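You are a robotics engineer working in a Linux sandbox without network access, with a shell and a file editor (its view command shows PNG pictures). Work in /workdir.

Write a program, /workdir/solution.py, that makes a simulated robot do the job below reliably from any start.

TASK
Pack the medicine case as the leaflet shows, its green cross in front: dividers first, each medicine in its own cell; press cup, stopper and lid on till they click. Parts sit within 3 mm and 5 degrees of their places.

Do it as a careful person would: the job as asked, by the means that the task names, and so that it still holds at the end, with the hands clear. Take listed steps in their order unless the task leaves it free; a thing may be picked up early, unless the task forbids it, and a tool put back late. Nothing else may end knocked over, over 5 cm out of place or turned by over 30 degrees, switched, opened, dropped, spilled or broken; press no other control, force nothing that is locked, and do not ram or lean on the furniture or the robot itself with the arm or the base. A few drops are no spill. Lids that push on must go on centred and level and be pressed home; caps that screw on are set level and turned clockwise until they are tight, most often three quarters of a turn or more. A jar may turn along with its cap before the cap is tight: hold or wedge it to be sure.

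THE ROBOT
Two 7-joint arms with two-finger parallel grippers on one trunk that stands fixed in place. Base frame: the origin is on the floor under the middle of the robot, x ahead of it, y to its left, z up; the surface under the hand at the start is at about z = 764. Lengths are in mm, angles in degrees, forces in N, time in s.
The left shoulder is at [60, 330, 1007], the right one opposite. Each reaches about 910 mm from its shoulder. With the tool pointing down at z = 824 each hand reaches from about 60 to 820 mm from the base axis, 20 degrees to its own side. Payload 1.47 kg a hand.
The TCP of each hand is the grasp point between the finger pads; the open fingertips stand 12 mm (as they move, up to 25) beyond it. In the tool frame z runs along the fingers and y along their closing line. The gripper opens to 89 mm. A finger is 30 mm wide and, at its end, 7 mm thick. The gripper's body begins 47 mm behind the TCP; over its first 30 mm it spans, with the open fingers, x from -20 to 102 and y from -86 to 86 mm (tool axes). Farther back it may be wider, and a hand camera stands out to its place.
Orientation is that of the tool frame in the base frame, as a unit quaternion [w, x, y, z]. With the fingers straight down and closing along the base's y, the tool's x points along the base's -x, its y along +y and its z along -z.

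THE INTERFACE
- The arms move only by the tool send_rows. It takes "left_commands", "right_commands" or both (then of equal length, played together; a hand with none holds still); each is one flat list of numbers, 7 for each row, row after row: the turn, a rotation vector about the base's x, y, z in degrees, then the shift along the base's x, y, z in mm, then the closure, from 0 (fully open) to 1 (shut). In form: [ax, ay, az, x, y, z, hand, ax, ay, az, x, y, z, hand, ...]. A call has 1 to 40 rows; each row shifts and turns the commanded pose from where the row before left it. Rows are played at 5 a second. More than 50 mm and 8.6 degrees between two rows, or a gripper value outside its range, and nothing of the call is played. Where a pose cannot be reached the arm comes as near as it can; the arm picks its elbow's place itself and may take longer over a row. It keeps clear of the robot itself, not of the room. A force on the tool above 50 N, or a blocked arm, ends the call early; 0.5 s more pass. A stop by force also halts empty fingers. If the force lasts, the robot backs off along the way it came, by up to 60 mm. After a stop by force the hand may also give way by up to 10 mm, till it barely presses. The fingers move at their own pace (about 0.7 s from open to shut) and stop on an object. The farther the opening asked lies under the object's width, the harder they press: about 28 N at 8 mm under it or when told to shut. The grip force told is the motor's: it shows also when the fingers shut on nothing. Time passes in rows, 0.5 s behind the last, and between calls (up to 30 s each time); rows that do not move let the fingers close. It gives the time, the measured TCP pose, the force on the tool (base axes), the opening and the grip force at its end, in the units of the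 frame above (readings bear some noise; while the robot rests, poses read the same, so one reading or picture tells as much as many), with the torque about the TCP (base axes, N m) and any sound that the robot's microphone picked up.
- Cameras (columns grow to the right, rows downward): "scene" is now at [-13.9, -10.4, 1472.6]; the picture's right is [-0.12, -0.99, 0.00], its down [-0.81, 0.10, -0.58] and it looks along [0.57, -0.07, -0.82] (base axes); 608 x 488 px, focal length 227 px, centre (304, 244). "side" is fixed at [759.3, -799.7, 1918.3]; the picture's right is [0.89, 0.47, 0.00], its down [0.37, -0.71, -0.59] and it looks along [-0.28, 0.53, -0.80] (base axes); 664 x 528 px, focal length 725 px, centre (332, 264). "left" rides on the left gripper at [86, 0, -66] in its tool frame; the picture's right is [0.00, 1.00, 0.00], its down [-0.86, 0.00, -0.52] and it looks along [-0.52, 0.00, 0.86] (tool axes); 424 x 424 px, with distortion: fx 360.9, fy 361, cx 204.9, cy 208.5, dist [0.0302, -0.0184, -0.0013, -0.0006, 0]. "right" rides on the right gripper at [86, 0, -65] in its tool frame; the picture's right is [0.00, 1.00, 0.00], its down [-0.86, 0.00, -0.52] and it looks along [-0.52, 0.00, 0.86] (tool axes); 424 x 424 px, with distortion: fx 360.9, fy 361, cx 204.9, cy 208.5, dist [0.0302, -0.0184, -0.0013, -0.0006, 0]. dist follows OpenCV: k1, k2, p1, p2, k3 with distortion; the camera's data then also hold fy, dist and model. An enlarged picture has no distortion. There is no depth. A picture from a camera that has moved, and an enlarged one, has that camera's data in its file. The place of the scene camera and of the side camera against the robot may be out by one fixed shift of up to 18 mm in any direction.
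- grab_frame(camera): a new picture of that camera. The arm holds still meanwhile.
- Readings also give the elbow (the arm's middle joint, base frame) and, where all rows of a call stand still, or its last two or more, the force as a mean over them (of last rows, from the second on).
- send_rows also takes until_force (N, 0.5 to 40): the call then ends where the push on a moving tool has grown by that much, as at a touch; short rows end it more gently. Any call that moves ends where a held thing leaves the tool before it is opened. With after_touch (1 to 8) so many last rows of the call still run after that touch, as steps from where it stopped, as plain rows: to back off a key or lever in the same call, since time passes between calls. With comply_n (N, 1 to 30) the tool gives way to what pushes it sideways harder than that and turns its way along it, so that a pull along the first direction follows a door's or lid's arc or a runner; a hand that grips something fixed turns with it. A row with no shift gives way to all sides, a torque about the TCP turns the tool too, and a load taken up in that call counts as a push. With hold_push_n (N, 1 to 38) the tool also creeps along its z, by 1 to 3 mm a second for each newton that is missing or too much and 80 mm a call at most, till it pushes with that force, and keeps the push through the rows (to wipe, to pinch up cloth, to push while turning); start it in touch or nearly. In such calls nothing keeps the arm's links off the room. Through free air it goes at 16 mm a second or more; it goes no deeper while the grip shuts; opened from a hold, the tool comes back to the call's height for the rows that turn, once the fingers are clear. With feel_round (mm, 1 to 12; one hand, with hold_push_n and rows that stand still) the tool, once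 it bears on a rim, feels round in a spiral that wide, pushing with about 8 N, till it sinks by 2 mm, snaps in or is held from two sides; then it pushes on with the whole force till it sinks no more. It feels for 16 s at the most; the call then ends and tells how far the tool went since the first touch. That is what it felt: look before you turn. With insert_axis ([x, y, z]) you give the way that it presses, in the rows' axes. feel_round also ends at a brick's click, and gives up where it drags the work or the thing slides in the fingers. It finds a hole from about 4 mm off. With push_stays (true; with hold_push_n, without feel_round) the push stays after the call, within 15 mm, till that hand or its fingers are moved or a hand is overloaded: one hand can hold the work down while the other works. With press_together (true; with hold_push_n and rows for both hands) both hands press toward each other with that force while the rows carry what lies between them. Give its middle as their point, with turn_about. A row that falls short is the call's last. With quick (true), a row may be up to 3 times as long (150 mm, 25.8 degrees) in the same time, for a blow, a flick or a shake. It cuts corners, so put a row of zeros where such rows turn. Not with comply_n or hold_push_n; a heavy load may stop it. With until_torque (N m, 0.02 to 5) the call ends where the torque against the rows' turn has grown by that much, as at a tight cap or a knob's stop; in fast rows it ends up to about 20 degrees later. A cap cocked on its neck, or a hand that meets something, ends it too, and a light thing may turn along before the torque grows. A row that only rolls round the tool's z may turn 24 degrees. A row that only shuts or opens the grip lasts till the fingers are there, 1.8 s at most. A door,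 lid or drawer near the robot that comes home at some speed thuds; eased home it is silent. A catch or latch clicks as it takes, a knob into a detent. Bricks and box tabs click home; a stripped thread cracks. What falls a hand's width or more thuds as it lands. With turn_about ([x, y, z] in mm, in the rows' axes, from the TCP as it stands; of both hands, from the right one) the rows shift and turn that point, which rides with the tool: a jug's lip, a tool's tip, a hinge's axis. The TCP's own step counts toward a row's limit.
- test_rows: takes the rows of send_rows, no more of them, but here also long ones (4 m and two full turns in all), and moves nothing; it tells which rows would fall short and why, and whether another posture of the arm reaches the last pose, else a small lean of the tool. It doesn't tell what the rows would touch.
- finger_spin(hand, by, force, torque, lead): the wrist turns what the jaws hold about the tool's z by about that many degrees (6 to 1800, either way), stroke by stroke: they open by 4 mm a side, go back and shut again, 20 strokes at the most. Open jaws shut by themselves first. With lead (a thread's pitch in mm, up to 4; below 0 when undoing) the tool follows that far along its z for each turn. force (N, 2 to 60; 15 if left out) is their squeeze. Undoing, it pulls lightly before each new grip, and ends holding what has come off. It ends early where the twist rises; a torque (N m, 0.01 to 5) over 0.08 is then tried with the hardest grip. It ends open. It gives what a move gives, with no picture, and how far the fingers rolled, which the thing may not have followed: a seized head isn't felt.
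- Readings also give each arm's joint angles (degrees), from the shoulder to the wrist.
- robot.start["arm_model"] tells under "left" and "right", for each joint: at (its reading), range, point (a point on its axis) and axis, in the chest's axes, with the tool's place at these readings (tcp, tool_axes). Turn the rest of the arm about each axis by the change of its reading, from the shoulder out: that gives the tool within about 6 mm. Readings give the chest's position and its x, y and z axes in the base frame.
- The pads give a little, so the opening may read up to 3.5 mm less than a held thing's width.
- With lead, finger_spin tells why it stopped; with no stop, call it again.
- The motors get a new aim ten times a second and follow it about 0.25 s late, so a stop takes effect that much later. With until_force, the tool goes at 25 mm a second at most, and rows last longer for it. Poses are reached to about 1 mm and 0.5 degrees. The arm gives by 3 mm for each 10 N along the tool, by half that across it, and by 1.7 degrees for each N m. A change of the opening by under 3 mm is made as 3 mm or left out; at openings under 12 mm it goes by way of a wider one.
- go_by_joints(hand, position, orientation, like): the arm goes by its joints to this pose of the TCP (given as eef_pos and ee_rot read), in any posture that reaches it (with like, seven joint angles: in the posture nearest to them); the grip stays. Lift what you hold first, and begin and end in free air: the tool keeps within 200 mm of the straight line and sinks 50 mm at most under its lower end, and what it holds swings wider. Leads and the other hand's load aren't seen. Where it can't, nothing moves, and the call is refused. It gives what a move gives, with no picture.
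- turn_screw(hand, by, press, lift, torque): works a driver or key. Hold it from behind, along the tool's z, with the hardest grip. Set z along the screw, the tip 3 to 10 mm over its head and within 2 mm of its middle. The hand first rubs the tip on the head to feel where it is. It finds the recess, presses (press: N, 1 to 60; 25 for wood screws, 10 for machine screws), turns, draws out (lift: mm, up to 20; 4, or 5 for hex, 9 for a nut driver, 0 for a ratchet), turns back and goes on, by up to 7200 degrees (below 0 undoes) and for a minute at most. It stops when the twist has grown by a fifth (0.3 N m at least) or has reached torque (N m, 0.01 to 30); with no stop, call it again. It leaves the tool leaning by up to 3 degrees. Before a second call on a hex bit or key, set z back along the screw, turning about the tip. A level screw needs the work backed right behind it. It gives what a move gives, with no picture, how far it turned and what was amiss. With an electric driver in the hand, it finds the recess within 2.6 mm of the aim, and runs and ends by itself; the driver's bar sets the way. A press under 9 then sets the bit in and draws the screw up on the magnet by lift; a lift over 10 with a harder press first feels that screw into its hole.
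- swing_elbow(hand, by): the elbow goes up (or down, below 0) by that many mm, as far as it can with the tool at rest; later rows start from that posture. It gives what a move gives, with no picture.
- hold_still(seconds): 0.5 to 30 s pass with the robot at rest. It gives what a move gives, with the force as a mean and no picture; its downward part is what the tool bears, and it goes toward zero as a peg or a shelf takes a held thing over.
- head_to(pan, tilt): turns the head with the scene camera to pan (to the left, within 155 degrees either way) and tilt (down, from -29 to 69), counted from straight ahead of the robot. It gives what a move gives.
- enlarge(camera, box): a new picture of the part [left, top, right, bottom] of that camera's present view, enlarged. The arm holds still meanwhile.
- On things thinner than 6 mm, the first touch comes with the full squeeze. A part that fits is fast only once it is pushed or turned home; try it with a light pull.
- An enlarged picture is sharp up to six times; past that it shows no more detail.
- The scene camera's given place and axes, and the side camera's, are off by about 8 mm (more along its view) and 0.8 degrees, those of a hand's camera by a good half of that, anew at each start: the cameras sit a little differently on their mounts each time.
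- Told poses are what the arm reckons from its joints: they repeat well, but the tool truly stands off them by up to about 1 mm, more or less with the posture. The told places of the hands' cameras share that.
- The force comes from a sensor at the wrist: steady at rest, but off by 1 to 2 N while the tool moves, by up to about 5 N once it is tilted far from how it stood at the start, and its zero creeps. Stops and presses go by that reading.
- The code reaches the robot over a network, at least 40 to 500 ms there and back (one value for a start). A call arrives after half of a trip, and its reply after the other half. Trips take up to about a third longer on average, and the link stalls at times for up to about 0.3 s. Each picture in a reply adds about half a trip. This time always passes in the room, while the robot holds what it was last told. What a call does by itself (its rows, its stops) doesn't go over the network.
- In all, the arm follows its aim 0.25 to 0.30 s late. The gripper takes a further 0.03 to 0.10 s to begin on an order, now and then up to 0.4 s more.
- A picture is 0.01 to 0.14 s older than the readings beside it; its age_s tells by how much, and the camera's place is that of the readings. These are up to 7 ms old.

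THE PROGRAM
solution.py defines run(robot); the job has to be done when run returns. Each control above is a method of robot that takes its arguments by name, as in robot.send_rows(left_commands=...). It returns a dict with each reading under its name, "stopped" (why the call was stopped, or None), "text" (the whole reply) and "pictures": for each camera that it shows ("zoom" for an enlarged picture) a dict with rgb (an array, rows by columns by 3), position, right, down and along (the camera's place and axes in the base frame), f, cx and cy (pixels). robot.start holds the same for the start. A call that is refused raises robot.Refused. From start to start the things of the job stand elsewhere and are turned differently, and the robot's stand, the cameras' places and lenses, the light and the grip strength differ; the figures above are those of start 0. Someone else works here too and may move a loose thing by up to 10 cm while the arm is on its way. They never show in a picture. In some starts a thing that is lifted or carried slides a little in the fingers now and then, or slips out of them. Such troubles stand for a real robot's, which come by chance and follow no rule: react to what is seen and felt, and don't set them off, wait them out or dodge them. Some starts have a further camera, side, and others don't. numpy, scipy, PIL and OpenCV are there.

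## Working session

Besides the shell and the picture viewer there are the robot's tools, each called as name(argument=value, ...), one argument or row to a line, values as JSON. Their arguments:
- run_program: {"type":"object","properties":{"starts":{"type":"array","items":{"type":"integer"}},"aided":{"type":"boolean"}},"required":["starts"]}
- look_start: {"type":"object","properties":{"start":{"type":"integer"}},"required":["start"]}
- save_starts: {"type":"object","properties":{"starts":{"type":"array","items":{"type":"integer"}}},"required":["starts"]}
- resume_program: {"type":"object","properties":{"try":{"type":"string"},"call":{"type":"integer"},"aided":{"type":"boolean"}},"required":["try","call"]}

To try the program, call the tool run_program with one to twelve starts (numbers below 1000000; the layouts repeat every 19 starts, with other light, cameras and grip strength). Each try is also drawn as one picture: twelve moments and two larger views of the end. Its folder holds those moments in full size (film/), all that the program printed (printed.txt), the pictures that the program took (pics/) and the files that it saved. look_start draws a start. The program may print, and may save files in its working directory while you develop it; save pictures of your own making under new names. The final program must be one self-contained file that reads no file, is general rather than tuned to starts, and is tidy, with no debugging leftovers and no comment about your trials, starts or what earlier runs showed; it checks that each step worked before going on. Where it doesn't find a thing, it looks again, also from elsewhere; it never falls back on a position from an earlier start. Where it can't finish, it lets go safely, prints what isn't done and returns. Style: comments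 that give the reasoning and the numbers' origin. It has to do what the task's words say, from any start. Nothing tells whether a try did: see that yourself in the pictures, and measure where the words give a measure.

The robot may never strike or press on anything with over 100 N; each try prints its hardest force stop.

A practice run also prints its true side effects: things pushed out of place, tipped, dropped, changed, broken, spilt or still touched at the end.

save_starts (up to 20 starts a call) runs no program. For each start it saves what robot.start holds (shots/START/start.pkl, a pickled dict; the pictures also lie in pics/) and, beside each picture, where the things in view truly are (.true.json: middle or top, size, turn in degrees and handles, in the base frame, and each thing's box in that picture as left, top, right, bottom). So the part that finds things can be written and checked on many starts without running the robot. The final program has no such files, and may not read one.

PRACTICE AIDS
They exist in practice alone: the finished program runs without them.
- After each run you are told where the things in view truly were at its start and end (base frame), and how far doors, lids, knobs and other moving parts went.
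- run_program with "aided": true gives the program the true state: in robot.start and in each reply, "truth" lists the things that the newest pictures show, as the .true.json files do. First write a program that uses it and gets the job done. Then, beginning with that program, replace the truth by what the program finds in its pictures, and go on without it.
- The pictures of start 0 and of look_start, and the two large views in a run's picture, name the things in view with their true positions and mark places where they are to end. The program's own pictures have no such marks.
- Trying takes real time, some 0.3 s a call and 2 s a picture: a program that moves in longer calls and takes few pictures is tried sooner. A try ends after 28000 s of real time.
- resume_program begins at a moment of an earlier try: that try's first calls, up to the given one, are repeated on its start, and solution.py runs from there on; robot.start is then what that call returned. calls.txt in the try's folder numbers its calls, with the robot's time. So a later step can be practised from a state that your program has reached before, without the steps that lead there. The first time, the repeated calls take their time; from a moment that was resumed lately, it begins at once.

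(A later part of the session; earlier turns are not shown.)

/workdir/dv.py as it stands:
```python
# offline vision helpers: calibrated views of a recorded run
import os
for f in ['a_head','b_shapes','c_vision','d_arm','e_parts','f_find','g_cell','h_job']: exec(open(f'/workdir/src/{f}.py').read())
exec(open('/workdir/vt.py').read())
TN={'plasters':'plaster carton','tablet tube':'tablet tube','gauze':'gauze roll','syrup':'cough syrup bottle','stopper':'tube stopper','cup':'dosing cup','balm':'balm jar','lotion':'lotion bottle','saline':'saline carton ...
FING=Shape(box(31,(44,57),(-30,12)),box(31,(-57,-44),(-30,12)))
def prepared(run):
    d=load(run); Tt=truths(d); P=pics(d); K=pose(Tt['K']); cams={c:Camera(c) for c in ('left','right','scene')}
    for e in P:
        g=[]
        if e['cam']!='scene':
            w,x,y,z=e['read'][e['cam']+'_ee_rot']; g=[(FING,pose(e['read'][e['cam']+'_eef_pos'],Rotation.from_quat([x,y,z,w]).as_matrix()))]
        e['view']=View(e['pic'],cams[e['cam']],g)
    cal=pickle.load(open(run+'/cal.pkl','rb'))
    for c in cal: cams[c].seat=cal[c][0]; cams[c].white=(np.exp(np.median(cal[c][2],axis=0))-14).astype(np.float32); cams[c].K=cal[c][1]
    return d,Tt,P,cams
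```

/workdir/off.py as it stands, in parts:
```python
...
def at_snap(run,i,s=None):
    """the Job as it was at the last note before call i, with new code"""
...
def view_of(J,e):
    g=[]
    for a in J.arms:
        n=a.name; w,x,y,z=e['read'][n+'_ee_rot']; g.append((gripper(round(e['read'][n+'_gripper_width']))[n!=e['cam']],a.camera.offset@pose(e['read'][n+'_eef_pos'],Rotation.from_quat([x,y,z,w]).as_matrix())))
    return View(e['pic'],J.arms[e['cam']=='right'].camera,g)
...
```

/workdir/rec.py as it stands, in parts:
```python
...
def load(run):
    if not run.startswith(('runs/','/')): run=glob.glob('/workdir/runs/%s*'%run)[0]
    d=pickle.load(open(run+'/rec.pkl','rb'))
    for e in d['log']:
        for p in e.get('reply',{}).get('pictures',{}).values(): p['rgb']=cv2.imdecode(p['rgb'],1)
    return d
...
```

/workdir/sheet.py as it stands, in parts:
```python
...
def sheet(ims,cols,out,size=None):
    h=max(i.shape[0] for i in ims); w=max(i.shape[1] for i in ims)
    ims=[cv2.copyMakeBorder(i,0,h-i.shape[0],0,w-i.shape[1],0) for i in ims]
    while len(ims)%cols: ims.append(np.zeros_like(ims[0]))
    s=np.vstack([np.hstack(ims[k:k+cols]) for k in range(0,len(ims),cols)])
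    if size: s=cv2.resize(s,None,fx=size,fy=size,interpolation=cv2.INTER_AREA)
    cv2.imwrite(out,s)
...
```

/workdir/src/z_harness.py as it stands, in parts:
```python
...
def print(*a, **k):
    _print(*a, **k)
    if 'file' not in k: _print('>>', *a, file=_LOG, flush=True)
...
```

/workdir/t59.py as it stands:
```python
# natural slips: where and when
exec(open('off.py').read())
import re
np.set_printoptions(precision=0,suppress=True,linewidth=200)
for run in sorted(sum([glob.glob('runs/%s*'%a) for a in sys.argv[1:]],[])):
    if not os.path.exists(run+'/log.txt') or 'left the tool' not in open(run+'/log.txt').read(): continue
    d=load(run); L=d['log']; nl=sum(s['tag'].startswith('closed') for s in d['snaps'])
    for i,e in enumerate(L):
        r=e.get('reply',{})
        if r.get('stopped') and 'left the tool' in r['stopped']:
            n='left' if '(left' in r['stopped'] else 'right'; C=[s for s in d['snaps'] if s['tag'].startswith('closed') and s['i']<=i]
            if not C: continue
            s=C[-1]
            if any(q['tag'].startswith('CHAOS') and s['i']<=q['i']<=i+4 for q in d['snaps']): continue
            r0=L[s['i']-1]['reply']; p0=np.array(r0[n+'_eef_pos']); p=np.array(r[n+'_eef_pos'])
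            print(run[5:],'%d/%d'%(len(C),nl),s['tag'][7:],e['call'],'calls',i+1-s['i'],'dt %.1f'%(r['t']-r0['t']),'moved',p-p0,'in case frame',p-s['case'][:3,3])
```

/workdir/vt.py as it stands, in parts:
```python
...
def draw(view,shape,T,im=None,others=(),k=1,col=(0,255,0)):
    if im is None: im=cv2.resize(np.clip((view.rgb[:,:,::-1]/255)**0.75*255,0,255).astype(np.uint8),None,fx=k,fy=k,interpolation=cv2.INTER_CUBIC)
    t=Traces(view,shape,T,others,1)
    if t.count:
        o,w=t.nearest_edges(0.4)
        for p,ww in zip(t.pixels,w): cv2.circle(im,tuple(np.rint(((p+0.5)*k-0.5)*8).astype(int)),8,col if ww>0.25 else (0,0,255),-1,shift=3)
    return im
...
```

```bash
cd /workdir && export OMP_NUM_THREADS=1 && sed -i "s/    d=load(run); L=/    d=load(run); d.setdefault('snaps',[]); L=/" t59.py && python3 t59.py 00 01; ls runs | cut -c1-3 | uniq -c | tr '\n' ' '
```

```text
015_start41 2/2 short divider 1 send_rows calls 1 dt 1.5 moved [-1. -0. 45.] in case frame [-61. 184.  85.]
015_start43 2/21 short divider 1 send_rows calls 1 dt 1.4 moved [-0. -0. 44.] in case frame [-16. 183.  85.]
015_start47 18/21 syrup send_rows calls 3 dt 7.7 moved [ 38. 120.  84.] in case frame [  39. -104.  169.]
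015_start48 2/7 short divider 1 send_rows calls 1 dt 1.5 moved [-0. -1. 45.] in case frame [ 30. 184.  85.]
015_start52 20/31 saline send_rows calls 2 dt 3.8 moved [ -1.  -0. 110.] in case frame [-136.  -88.  176.]
015_start52 23/31 saline send_rows calls 1 dt 2.0 moved [-0.  0. 45.] in case frame [ -70. -174.  116.]
015_start52 27/31 eye drops send_rows calls 4 dt 10.2 moved [ 17.  33. 109.] in case frame [ -52. -192.  185.]
017_start60 1/1 long divider send_rows calls 1 dt 1.6 moved [-1.  0. 46.] in case frame [105. 290.  86.]
017_start69 1/16 long divider send_rows calls 1 dt 1.9 moved [ 0.  0. 45.] in case frame [106. 290.  86.]
017_start73 17/20 saline send_rows calls 2 dt 3.5 moved [ -0.   0. 108.] in case frame [  56. -165.  180.]
018_start85 1/17 long divider send_rows calls 2 dt 3.4 moved [ 0.  0. 90.] in case frame [105. 290. 130.]
018_start92 1/20 long divider send_rows calls 1 dt 1.8 moved [ 0. -0. 45.] in case frame [105. 290.  87.]
018_start92 3/20 short divider 1 send_rows calls 1 dt 1.7 moved [-1.  0. 45.] in case frame [ 29. 184.  86.]
018_start93 2/18 short divider 1 go_by_joints calls 3 dt 4.6 moved [  21. -152.   66.] in case frame [ 50.  83. 107.]
018_start95 5/23 plasters go_by_joints calls 2 dt 2.9 moved [48. 69. 62.] in case frame [ 15. -94. 133.]
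018_start95 13/23 cup send_rows calls 2 dt 3.5 moved [ -0.   0. 129.] in case frame [ 304. -263.  156.]
018_start95 22/23 lid send_rows calls 2 dt 2.6 moved [ 0. -0. 86.] in case frame [155.   0. 181.]
019_start78 3/20 short divider 2 send_rows calls 1 dt 1.3 moved [ 0. -1. 45.] in case frame [-60. 183.  86.]
      1 002       1 003       1 004       1 005       1 006       1 007       1 008       1 009       1 010       1 011      10 012       1 013       2 014      12 015       1 016      12 017      12 018      12 019 
```

```bash
cd /workdir && grep -B4 "not where it was" runs/019_start96/log.txt | grep -v " off " | cut -c1-130 | head -44; echo; grep -A12 "CHAOS plasters" runs/019_start94/log.txt | cut -c1-130; echo;  grep -v "press \| held \| down \| off \|hover\|closed\|inspect" runs/019_start107/log.txt | tail -n +28 | cut -c1-110
```

```text
c189 t407 measure plasters at [ 379.  -505.7  772. ] tilt 0.0 e0.52 c0.51 s2.0 True
c189 t407 plan plasters right 0.7 31 True False 0
c194 t417 hover plasters at [ 380.2 -504.2  769.6] tilt 0.0 e0.70 c0.83 s1.0
>> plasters: the plasters is not where it was
c199 t424 measure plasters at [ 377.3 -507.2  769. ] tilt 0.0 e0.62 c0.79 s2.0 True
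c199 t424 plan plasters right 0.8 42 True False 10
c202 t433 hover plasters at [ 378.1 -504.2  769.2] tilt 0.0 e0.75 c0.73 s1.0
>> plasters: the plasters is not where it was
--
c591 t1231 measure saline at [ 480.2 -383.   787.3] tilt 89.7 e0.68 c0.65 s2.0 True
c591 t1231 plan saline right 10.1 42 False False 20
c596 t1242 hover saline at [ 480.3 -380.4  785.7] tilt 89.7 e0.81 c0.58 s1.0
>> saline: the saline is not where it was
c601 t1249 measure saline at [ 480.2 -383.1  787.2] tilt 89.7 e0.68 c0.65 s2.0 True
c601 t1249 plan saline right 11.7 42 False False 20
c606 t1260 hover saline at [ 480.5 -380.3  785.2] tilt 89.7 e0.83 c0.58 s1.0
>> saline: the saline is not where it was
c611 t1268 measure saline at [ 480.3 -383.2  787.3] tilt 89.6 e0.70 c0.65 s2.0 True
c611 t1268 plan saline right 13.1 42 False False 20
c616 t1279 hover saline at [ 480.5 -380.4  785.6] tilt 89.6 e0.81 c0.58 s1.0
>> saline: the saline is not where it was
c621 t1287 measure saline at [ 480.  -383.   787.1] tilt 89.6 e0.69 c0.65 s2.0 True
c621 t1287 plan saline right 0.3 42 False False 0
c626 t1297 hover saline at [ 480.4 -380.9  784.7] tilt 89.6 e0.78 c0.55 s1.0
>> saline: the saline is not where it was
--
c631 t1304 flipped saline 89.7 21.6
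c631 t1304 plan saline right 14.7 42 False False 20
c636 t1315 hover saline at [ 480.3 -380.3  785.4] tilt 89.7 e0.82 c0.58 s1.0
>> saline: the saline is not where it was
c641 t1323 measure saline at [ 480.2 -382.9  787.3] tilt 89.6 e0.67 c0.65 s2.0 True
c641 t1323 plan saline right 16.1 42 False False 20
c646 t1333 hover saline at [ 480.2 -380.4  785.4] tilt 89.6 e0.80 c0.58 s1.0
>> saline: the saline is not where it was
c651 t1341 measure saline at [ 480.1 -382.9  787.2] tilt 89.6 e0.68 c0.65 s2.0 True
c651 t1341 plan saline right 17.6 42 False False 20
c656 t1352 hover saline at [ 480.3 -380.5  785.3] tilt 89.6 e0.80 c0.58 s1.0
>> saline: the saline is not where it was

c203 t412 CHAOS plasters 0.2 [  27.3 -193.8  164.9]
>> plasters: dropped on purpose
c208 t418 stock plasters at [ 670.2 -307.7  794. ] tilt 91.8 e0.73 c0.78 s1.0
c221 t444 measure plasters at [ 669.8 -307.6  793.3] tilt 90.0 e0.68 c0.78 s3.9 True
c221 t444 flipped plasters 90.0 1.4
c226 t455 measure plasters at [ 669.6 -308.   793.4] tilt 89.9 e0.68 c0.73 s2.0 True
c226 t455 flipped plasters 90.1 3.6
c226 t455 off plasters [  32.8 -130.4  -13.8] 92.1
c226 t455 plan plasters right 8.4 31 False False 20
c231 t465 hover plasters at [ 609.5 -284.1  792.9] tilt 90.1 e0.80 c0.82 s1.0
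c234 t472 closed plasters False 30.8 10.6 [-0.1 -0.   0.3 -0.1  0.1 -0.1]
>> plasters: there is no clear way for the right arm
c247 t494 measure plasters at [ 620.3 -303.7  793.4] tilt 89.5 e0.67 c0.85 s2.0 True

c77 t144 measure long divider at [685.2 198.5 772.6] tilt 0.0 e0.58 c0.58 s1.7 True
c77 t144 plan long divider left 1.8 3 True False 0
c104 t186 measure short divider 1 at [609.9 118.2 772.3] tilt 0.0 e0.62 c0.46 s1.3 True
c104 t186 plan short divider 1 left 2.0 3 True False 0
c134 t230 measure short divider 2 at [565.2 119.2 773. ] tilt 0.0 e0.62 c0.62 s1.5 True
c134 t230 plan short divider 2 left 0.8 3 True False 0
c181 t292 measure short divider 3 at [519.9 119.  772. ] tilt 0.0 e0.67 c0.63 s1.4 True
c181 t292 plan short divider 3 left 1.2 3 True False 0
c210 t334 measure plasters at [ 482.  -184.2  772.5] tilt 0.0 e0.68 c0.73 s2.0 True
c210 t334 plan plasters right 0.3 31 True False 0
c222 t354 CHAOS plasters 0.8 [ 21.6 -77.2 134.2]
>> plasters: dropped on purpose
c227 t360 stock plasters at [ 608.4 -169.7  784.6] tilt 2.8 e0.62 c0.79 s1.0
c239 t376 measure plasters at [ 591.2 -172.6  800.2] tilt 45.6 e0.68 c0.81 s3.7 True
c245 t387 measure plasters at [ 590.9 -172.7  799.3] tilt 45.1 e0.75 c0.80 s1.8 True
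c245 t387 plan plasters right 5.8 31 True False 15
c286 t445 measure tablet tube at [ 634.  -396.   772.2] tilt 0.0 e0.64 c0.79 s2.0 True
c286 t445 plan tablet tube right 1.2 36 True False 0
c315 t488 measure gauze at [ 492.3 -381.8  772.6] tilt 0.0 e0.49 c0.75 s2.0 True
c315 t488 plan gauze right 0.1 36 True False 0
c350 t542 measure syrup at [ 476.5 -460.8  772.6] tilt 0.0 e0.66 c0.61 s2.0 True
c350 t542 plan syrup right 0.1 23.2 True False 0
c379 t589 measure stopper at [ 688.7 -262.3  773.7] tilt 0.0 e0.78 c0.79 s2.0 True
c379 t589 plan stopper right 1.6 36 True False 0
c387 t604 CHAOS stopper 0 [ 107.8 -170.8   80.4]
>> stopper: dropped on purpose
c392 t609 stock stopper at [ 686.2 -265.9  776.1] tilt 0.0 e0.66 c0.82 s1.0
c400 t624 measure stopper at [ 686.5 -265.5  772.8] tilt 0.0 e0.60 c0.77 s4.0 True
c404 t632 measure stopper at [ 686.3 -265.8  773. ] tilt 0.0 e0.72 c0.76 s2.0 True
c404 t632 plan stopper right 1.6 36 True False 0
c440 t681 measure stopper at [ 608.3 -116.8  828.2] tilt 0.0 e0.76 c0.78 s1.4 True
  [c452 heard] snap
c461 t713 measure tablet tube at [ 607.7 -117.1  776.5] tilt 0.0 e0.77 c0.71 s2.0 True
c473 t731 measure cup at [ 785.6 -213.3  772.5] tilt 0.0 e0.58 c0.82 s1.9 True
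c473 t731 plan cup right 4.1 29.6 True False 20
c510 t785 measure cup at [608.  -15.5 835.6] tilt 0.0 e0.82 c0.74 s0.9 True
  [c517 heard] snap
c526 t809 measure syrup at [608.2 -15.6 776.1] tilt 0.0 e0.79 c0.77 s2.0 True
c533 t819 measure balm at [ 486.  -277.4  772.3] tilt 0.0 e0.52 c0.78 s2.0 True
c533 t819 plan balm right 0.0 30 True False 0
c562 t865 measure lotion at [ 596.9 -266.1  772.6] tilt 0.0 e0.69 c0.68 s2.0 True
c562 t865 plan lotion right 0.0 22.8 True False 0
c596 t917 measure saline at [ 651.  -331.7  772. ] tilt 0.0 e0.74 c0.75 s2.0 True
c596 t917 plan saline right 3.4 31 True False 0
c611 t939 CHAOS saline 0.7 [-12.8 -14.5 178.6]
>> saline: dropped on purpose
c616 t944 stock saline at [539.  -78.7 808.9] tilt 61.1 e0.81 c0.77 s1.0
c629 t964 measure saline at [539.2 -80.8 812.3] tilt 62.7 e0.73 c0.79 s3.8 True
c634 t973 measure saline at [539.2 -80.5 812.1] tilt 62.3 e0.74 c0.79 s2.0 True
c640 t992 measure lotion at [ 553.4 -118.6  776.3] tilt 0.0 e0.71 c0.73 s1.7 True
c671 t1041 measure saline at [538.8 -81.1 812.9] tilt 62.8 e0.74 c0.76 s2.0 True
c677 t1057 measure syrup at [607.9 -15.7 776.8] tilt 0.0 e0.76 c0.85 s2.0 True
c691 t1082 CHAOS syrup 0.4 [ 14.6 193.8 131.1]
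>> saline: dropped on purpose
c712 t1108 stock syrup at [595.3 101.7 785.6] tilt 0.0 e0.59 c0.78 s1.3
c725 t1126 measure syrup at [595.1 102.  783.9] tilt 0.0 e0.54 c0.76 s4.0 True
c734 t1142 measure saline at [538.9 -80.9 812.1] tilt 62.9 e0.71 c0.74 s2.0 True
c746 t1166 measure gauze at [615.4 -66.7 775.8] tilt 0.0 e0.56 c0.65 s1.9 True
c775 t1212 measure saline at [538.8 -80.4 812.3] tilt 62.0 e0.66 c0.76 s2.0 True
c775 t1212 plan saline right 7.7 31 True False 14
c808 t1263 measure gauze at [ 651.3 -265.6  773.3] tilt 0.0 e0.59 c0.77 s2.0 True
c808 t1263 plan gauze right 3.0 36 True False 0
c837 t1310 measure syrup at [595.5 101.5 785.2] tilt 0.0 e0.60 c0.87 s2.0 True
c837 t1310 plan syrup left 0.2 29.6 True False 0
c864 t1349 measure lotion at [ 546.2 -266.5  773.1] tilt 0.0 e0.59 c0.72 s2.0 True
c864 t1349 plan lotion right 0.3 22.8 True False 0
c896 t1398 measure eye drops at [ 620.5 -467.9  772.6] tilt 0.0 e0.70 c0.78 s2.0 True
c896 t1398 plan eye drops right 0.1 17.8 True False 0
c907 t1416 CHAOS eye drops 0.6 [ -9.7 -44.4 172.2]
>> eye drops: dropped on purpose
c920 t1430 stock eye drops at [ 589.6 -147.   831.2] tilt 74.3 e0.65 c0.79 s3.3
c931 t1448 measure eye drops at [ 589.8 -146.9  831.7] tilt 73.4 e0.60 c0.80 s3.5 True
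c935 t1457 measure eye drops at [ 589.3 -146.9  830.3] tilt 73.1 e0.71 c0.76 s1.8 True
c935 t1457 plan eye drops right 29.8 17.8 False False 54
  [c950 refused] it found no way there; nothing moved
c972 t1522 measure eye drops at [ 510.4 -265.8  772.6] tilt 0.0 e0.72 c0.76 s2.0 True
c972 t1522 plan eye drops right 0.1 17.8 True False 0
c1007 t1577 measure plasters at [ 611.8 -168.4  776.4] tilt 0.0 e0.72 c0.72 s1.7 True
c1007 t1577 plan plasters right 2.1 42 True False 0
c1036 t1628 measure balm at [ 548.6 -171.5  776.9] tilt 0.0 e0.63 c0.67 s1.7 True
c1036 t1628 plan balm right 1.1 30 True False 0
c1067 t1677 measure lotion at [ 551.4 -113.1  776.4] tilt 0.0 e0.69 c0.67 s1.8 True
c1067 t1677 plan lotion right 0.9 22.8 True False 0
c1102 t1736 measure lid at [738.  -65.5 771.1] tilt 0.0 e0.66 c0.80 s2.0 True
c1102 t1736 plan lid right 3.6 12 True False 20
  [c1126 heard] snap
>> The case is packed and shut.
>> wall 3840 s, cpu 331 s, 1136 calls, 305 pictures
```

```bash
cd /workdir && export OMP_NUM_THREADS=1 && python3 - <<'EOF'
exec(open('/workdir/off.py').read())
d=load('runs/019_start91'); J=at_snap(d,386); ims=[]
E=[e for e in J.pics if 347<e['i']<=410]; print([e['i'] for e in E])
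for e in E[:3]+E[-3:]:
    v=view_of(J,e); ims.append(cv2.resize(draw(v,J.P['gauze'].shape,J.P['gauze'].pose,k=1),(480,480)))
sheet(ims,3,'v/a.png')
EOF
```

```text
[354, 356, 358, 364, 369, 374, 376, 381, 386, 390, 398, 405, 408]Traceback (most recent call last):
  File "<stdin>", line 5, in <module>
  File "<string>", line 7, in draw
  File "<string>", line 109, in __init__
  File "<string>", line 58, in apply
TypeError: 'NoneType' object is not subscriptable
```

View /workdir/v/a.png

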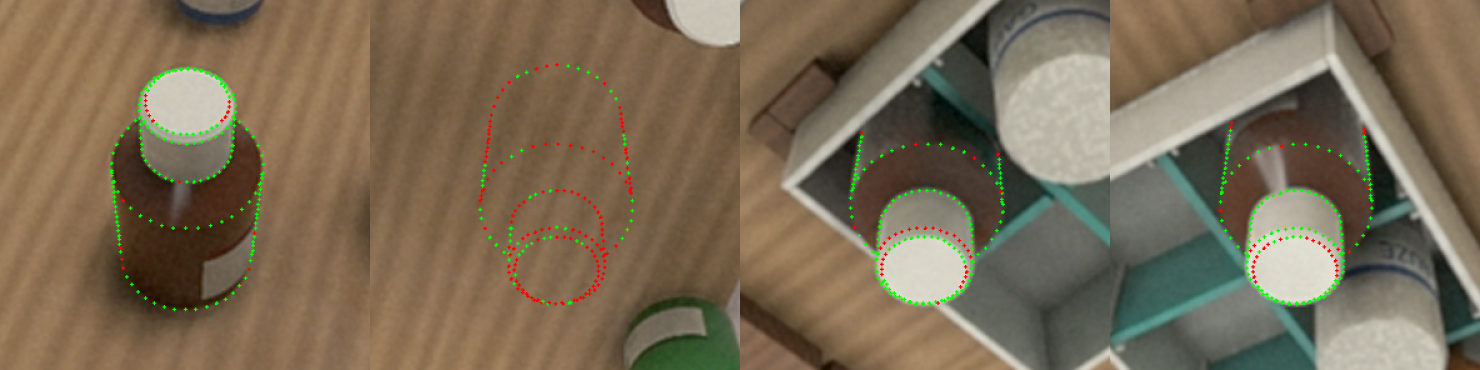

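```bash
cd /workdir; ls; wc -l src/*; cat build.sh; cat ed.py
```

```text
__pycache__
build.sh
collect.py
devlib.py
dv.py
ed.py
log.txt
off.py
pics
rec.py
runs
sheet.py
shots
solution.py
src
src_v1
src_v2
src_v3
src_v4
start0
t1.py
t10.py
t11.py
t12.py
t13.py
t14.py
t15.py
t16.py
t17.py
t18.py
t19.py
t2.py
t20.py
t21.py
t3.py
t30.py
t31.py
t32.py
t33.py
t34.py
t35.py
t36.py
t37.py
t38.py
t39.py
t39_0.pkl
t39_1.pkl
t39b.py
t4.py
t40.py
t41.py
t41_0.pkl
t41_1.pkl
t41b.py
t42.py
t43.py
t44.py
t45.py
t46.py
t47.py
t48.py
t49.py
t5.py
t50.py
t51.py
t52.py
t53.py
t54.py
t55.py
t56.py
t57.pkl
t57.py
t58.py
t59.py
t6.py
t7.py
t8.py
t9.py
tr.py
v
vt.py
    82 src/a_head.py
   166 src/b_shapes.py
   264 src/c_vision.py
   229 src/d_arm.py
   165 src/e_parts.py
   222 src/f_find.py
   452 src/g_cell.py
   605 src/h_job.py
    38 src/z_chaos.py
    49 src/z_harness.py
  2272 total
#!/bin/sh
cd /workdir && cat src/[a-h]_*.py src/z_harness.py "$@" > solution.py && python3 -m py_compile solution.py && wc -l solution.py
def sub(f,a,b):
    f='/workdir/src/'+f+'.py'*(not f.endswith('.py')); s=open(f).read(); assert s.count(a)==1,(f,a[:70],s.count(a)); open(f,'w').write(s.replace(a,b))
def between(f,a,b,new):
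    "replaces from the start of a up to the start of b (None: the end)"
    f='/workdir/src/'+f+'.py'*(not f.endswith('.py')); s=open(f).read(); assert s.count(a)==1,(f,a,s.count(a)); i=s.index(a); j=len(s) if b is None else s.index(b,i+1); open(f,'w').write(s[:i]+new+s[j:])
```

```bash
cd /workdir; cat src/a_head.py src/b_shapes.py
```

```text
"""Packs the medicine case: dividers, back row, stopper and cup, front row, lid.

Every part has a small solid model. A part is found by its colour, and measured by fitting the
model's edges to pictures from the hand cameras, which are first calibrated on the case itself.
Each part is measured where it stands, again in the fingers just above its place, and once more
after it is let go; whatever is not as it should be is picked up and placed anew.

Lengths are in mm, angles in degrees, forces in N. A pose is a 4 x 4 matrix.
"""
import collections
import contextlib
import functools
import itertools
import math

import cv2
import numpy as np
from scipy.optimize import least_squares
from scipy.spatial import ConvexHull
from scipy.spatial.transform import Rotation

X, Y, Z = np.eye(3)


class Trouble(Exception):
    """A step did not go as it should; the caller looks at the scene again and decides."""


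# ------------------------------------------------------------------------------------ poses

def unit(v):
    return v / np.maximum(np.linalg.norm(v, axis=-1, keepdims=True), 1e-9)


def turn(axis, degrees):
    return Rotation.from_rotvec(np.asarray(axis, float) * degrees, degrees=True).as_matrix()


def turn_vector(R):
    return Rotation.from_matrix(R).as_rotvec(degrees=True)


def angle_between(a, b):
    return math.degrees(math.acos(np.clip(unit(a) @ unit(b), -1, 1)))


def pose(p=(0, 0, 0), R=np.eye(3)):
    T = np.eye(4)
    T[:3, :3], T[:3, 3] = R, p
    return T


def inverse(T):
    return pose(-T[:3, :3].T @ T[:3, 3], T[:3, :3].T)


def apply(T, points):
    return np.asarray(points, float) @ T[:3, :3].T + T[:3, 3]


def shifted(T, by):
    return pose(T[:3, 3] + by, T[:3, :3])


def nudged(T, step):
    """T shifted by step[:3] and turned about its own origin by step[3:], in the base's axes."""
    return pose(T[:3, 3] + step[:3], turn(step[3:], 1) @ T[:3, :3])


def difference(T, start):
    """The step for which nudged(start, step) is T."""
    return np.r_[T[:3, 3] - start[:3, 3], turn_vector(T[:3, :3] @ start[:3, :3].T)]


def heading(v):
    return math.degrees(math.atan2(v[1], v[0]))


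def pointing_down(yaw, lean=0.0):
    """Tool axes with the camera on the side `yaw` and the fingers leaning toward that side."""
    return turn(Z, yaw) @ turn(Y, -lean) @ np.diag([1.0, -1.0, -1.0])


# ----------------------------------------------------------------------------- solid models

class Solid:
    """The convex hull of some points, kept as planes (normal, offset) and as edge samples."""

    def __init__(self, points, colour=None):
        self.points, self.colour = np.array(points, float), colour
        self.hull = ConvexHull(self.points)
        self.planes = np.unique(self.hull.equations.round(5), axis=0)
        self.low, self.high = self.points.min(0), self.points.max(0)
        self.middle = (self.low + self.high) / 2
        self.radius = np.linalg.norm(self.points - self.middle, axis=1).max()

    def distance(self, points):
        """Distance from the surface, below 0 inside; on the safe side near corners."""
        return (points @ self.planes[:, :3].T + self.planes[:, 3]).max(-1)

    def hides(self, eye, points, shrink):
        """Whether the solid, made smaller by `shrink`, lies between the eye and each point."""
        at_eye = self.planes[:, :3] @ eye + self.planes[:, 3] + shrink
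        slope = (points - eye) @ self.planes[:, :3].T
        crossing = -at_eye / np.where(np.abs(slope) < 1e-9, 1e-9, slope)
        enters = np.where(slope < 0, crossing, 0).max(1)
        leaves = np.where(slope >= 0, crossing, 1).min(1)
        return np.maximum(enters, 0) < np.minimum(leaves, 1)

    def edge_samples(self, spacing):
        """Rows of (point, direction, normal of one face, normal of the other)."""
        normals, rows = self.hull.equations[:, :3], []
        for face, (corners, others) in enumerate(zip(self.hull.simplices, self.hull.neighbors)):
            for k, other in enumerate(others):
                if other > face and normals[face] @ normals[other] < 0.9999:
                    a, b = self.points[np.delete(corners, k)]
                    count = max(1, round(np.linalg.norm(b - a) / spacing))
                    rows += [np.r_[a + (b - a) * (i + 0.5) / count, unit(b - a),
                                   normals[face], normals[other]] for i in range(count)]
        return np.array(rows).reshape(-1, 4, 3)

    def surface(self, spacing):
        """Points all over the surface, about `spacing` apart, the corners among them."""
        points = []
        for a, b, c in self.points[self.hull.simplices]:
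            n = math.ceil(np.linalg.norm([a - b, b - c, c - a], axis=1).max() / spacing)
            points += [(i * a + j * b + (n - i - j) * c) / n
                       for i in range(n + 1) for j in range(n + 1 - i)]
        points = np.vstack([self.points, points])
        return points[np.unique(np.rint(points / spacing * 1.2), axis=0, return_index=True)[1]]


class Pipe(Solid):
    """A solid of revolution that is open at its top (`up` = 1) or foot (-1): one more edge."""

    def __init__(self, solid, bore, up):
        super().__init__(solid.points, solid.colour)
        self.bore, self.up = bore, up * Z

    def edge_samples(self, spacing):
        around = np.linspace(0, 2 * math.pi, round(2 * math.pi * self.bore / spacing), endpoint=False)
        mouth = self.up * (self.points @ self.up).max()
        rim = [[mouth + self.bore * r, np.cross(Z, r), self.up, unit(self.up - 0.6 * r)]
               for r in np.c_[np.cos(around), np.sin(around), 0 * around]]
        return np.vstack([super().edge_samples(spacing), rim])


def box(x, y, z, colour=None):
    """A box; each extent is a (from, to) pair, or a size about zero."""
    spans = [s if isinstance(s, tuple) else (-s / 2, s / 2) for s in (x, y, z)]
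    return Solid(list(itertools.product(*spans)), colour)


def bevelled(x, y, z, bevel, colour):
    """A box as above, with its edges bevelled."""
    plain = box(x, y, z)
    inward = bevel * np.sign(plain.middle - plain.points)
    return Solid(np.vstack([plain.points + inward * (1 - axis) for axis in (X, Y, Z)]), colour)


def frame(length_x, length_y, wall, z, colour):
    """The four walls of a rectangle with these outer lengths."""
    x, y = length_x / 2, length_y / 2
    return [box((-x, wall - x), length_y, z, colour), box((x - wall, x), length_y, z, colour),
            box(length_x - 2 * wall, (-y, wall - y), z, colour),
            box(length_x - 2 * wall, (y - wall, y), z, colour)]


def lathe(colour, *profile, sides=40):
    """A solid of revolution about z, from its (radius, height) points."""
    around = np.arange(sides) * 2 * math.pi / sides
    return Solid([(r * math.cos(a), r * math.sin(a), z) for r, z in profile for a in around], colour)


def plate(*outline):
    """A piece of a divider, 3 mm thick in the y-z plane, from its (y, z) corners."""
    return Solid([(x, y, z) for y, z in outline for x in (-1.5, 1.5)], "teal")


class Shape:
    """A part's model: convex solids, with the origin under the middle of its foot."""

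    def __init__(self, *solids, spacing=2.5):
        self.solids, self.spacing = solids, spacing
        self.points = np.vstack([s.points for s in solids])
        self.middle = (self.points.min(0) + self.points.max(0)) / 2
        self.radius = np.linalg.norm(self.points - self.middle, axis=1).max()

    def surface(self):
        return np.vstack([s.surface(8) for s in self.solids])

    def samples(self):
        """The solids' edge samples, and the colour that goes with each."""
        samples = [s.edge_samples(self.spacing) for s in self.solids]
        colours = np.concatenate([[s.colour] * len(e) for s, e in zip(self.solids, samples)])
        samples = np.vstack(samples)
        # Where two solids meet flush there is no edge to see: of the four quarters round a
        # square edge, an even number is then filled.
        p, _, a, b = samples.transpose(1, 0, 2)
        filled = sum(self.distance(p + 0.2 * (i * a + j * b)) < 0 for i in (-1, 1) for j in (-1, 1))
        real = (np.abs((a * b).sum(1)) > 0.1) | (filled % 2 == 1)
        return samples[real], colours[real]

    def distance(self, points):
        return np.min([s.distance(points) for s in self.solids], axis=0)

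    def edges(self, eye):
        """Creases and outlines that face the eye: point, direction, way out, outline's colour."""
        samples, colours = self.samples
        p, along, a, b = samples.transpose(1, 0, 2)
        sight = unit(eye - p)
        faces_a, faces_b = (a * sight).sum(1) > 0, (b * sight).sum(1) > 0
        outline = faces_a != faces_b
        keep = outline | (faces_a & faces_b & ((a * b).sum(1) < 0.9))
        return p[keep], along[keep], unit(a + b)[keep], np.where(outline, colours, None)[keep]


# A thing is a pair (shape, pose).

def hidden(eye, points, things, shrink):
    """Which of the points lie behind one of the things, each made smaller by `shrink`."""
    behind = np.zeros(len(points), bool)
    for shape, T in things:
        start, local = apply(inverse(T), eye), apply(inverse(T), points)
        sight = unit(local - start)
        for solid in shape.solids:
            to_middle = solid.middle - start
            near = to_middle @ to_middle - (sight @ to_middle) ** 2 < (solid.radius + 3) ** 2
            near &= ~behind
            if near.any():
                behind[near] = solid.hides(start, local[near], shrink)
    return behind


def clearance(points, things, enough):
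    """The least distance of the points from the things, or `enough` if it is more."""
    low, high = points.min(0), points.max(0)
    for shape, T in things:
        middle = apply(T, shape.middle)
        if np.linalg.norm(middle - np.clip(middle, low, high)) < shape.radius + enough:
            local = apply(inverse(T), points)
            for solid in shape.solids:
                near = local[((local > solid.low - enough) & (local < solid.high + enough)).all(1)]
                if len(near):
                    enough = min(enough, solid.distance(near).min())
    return enough
```

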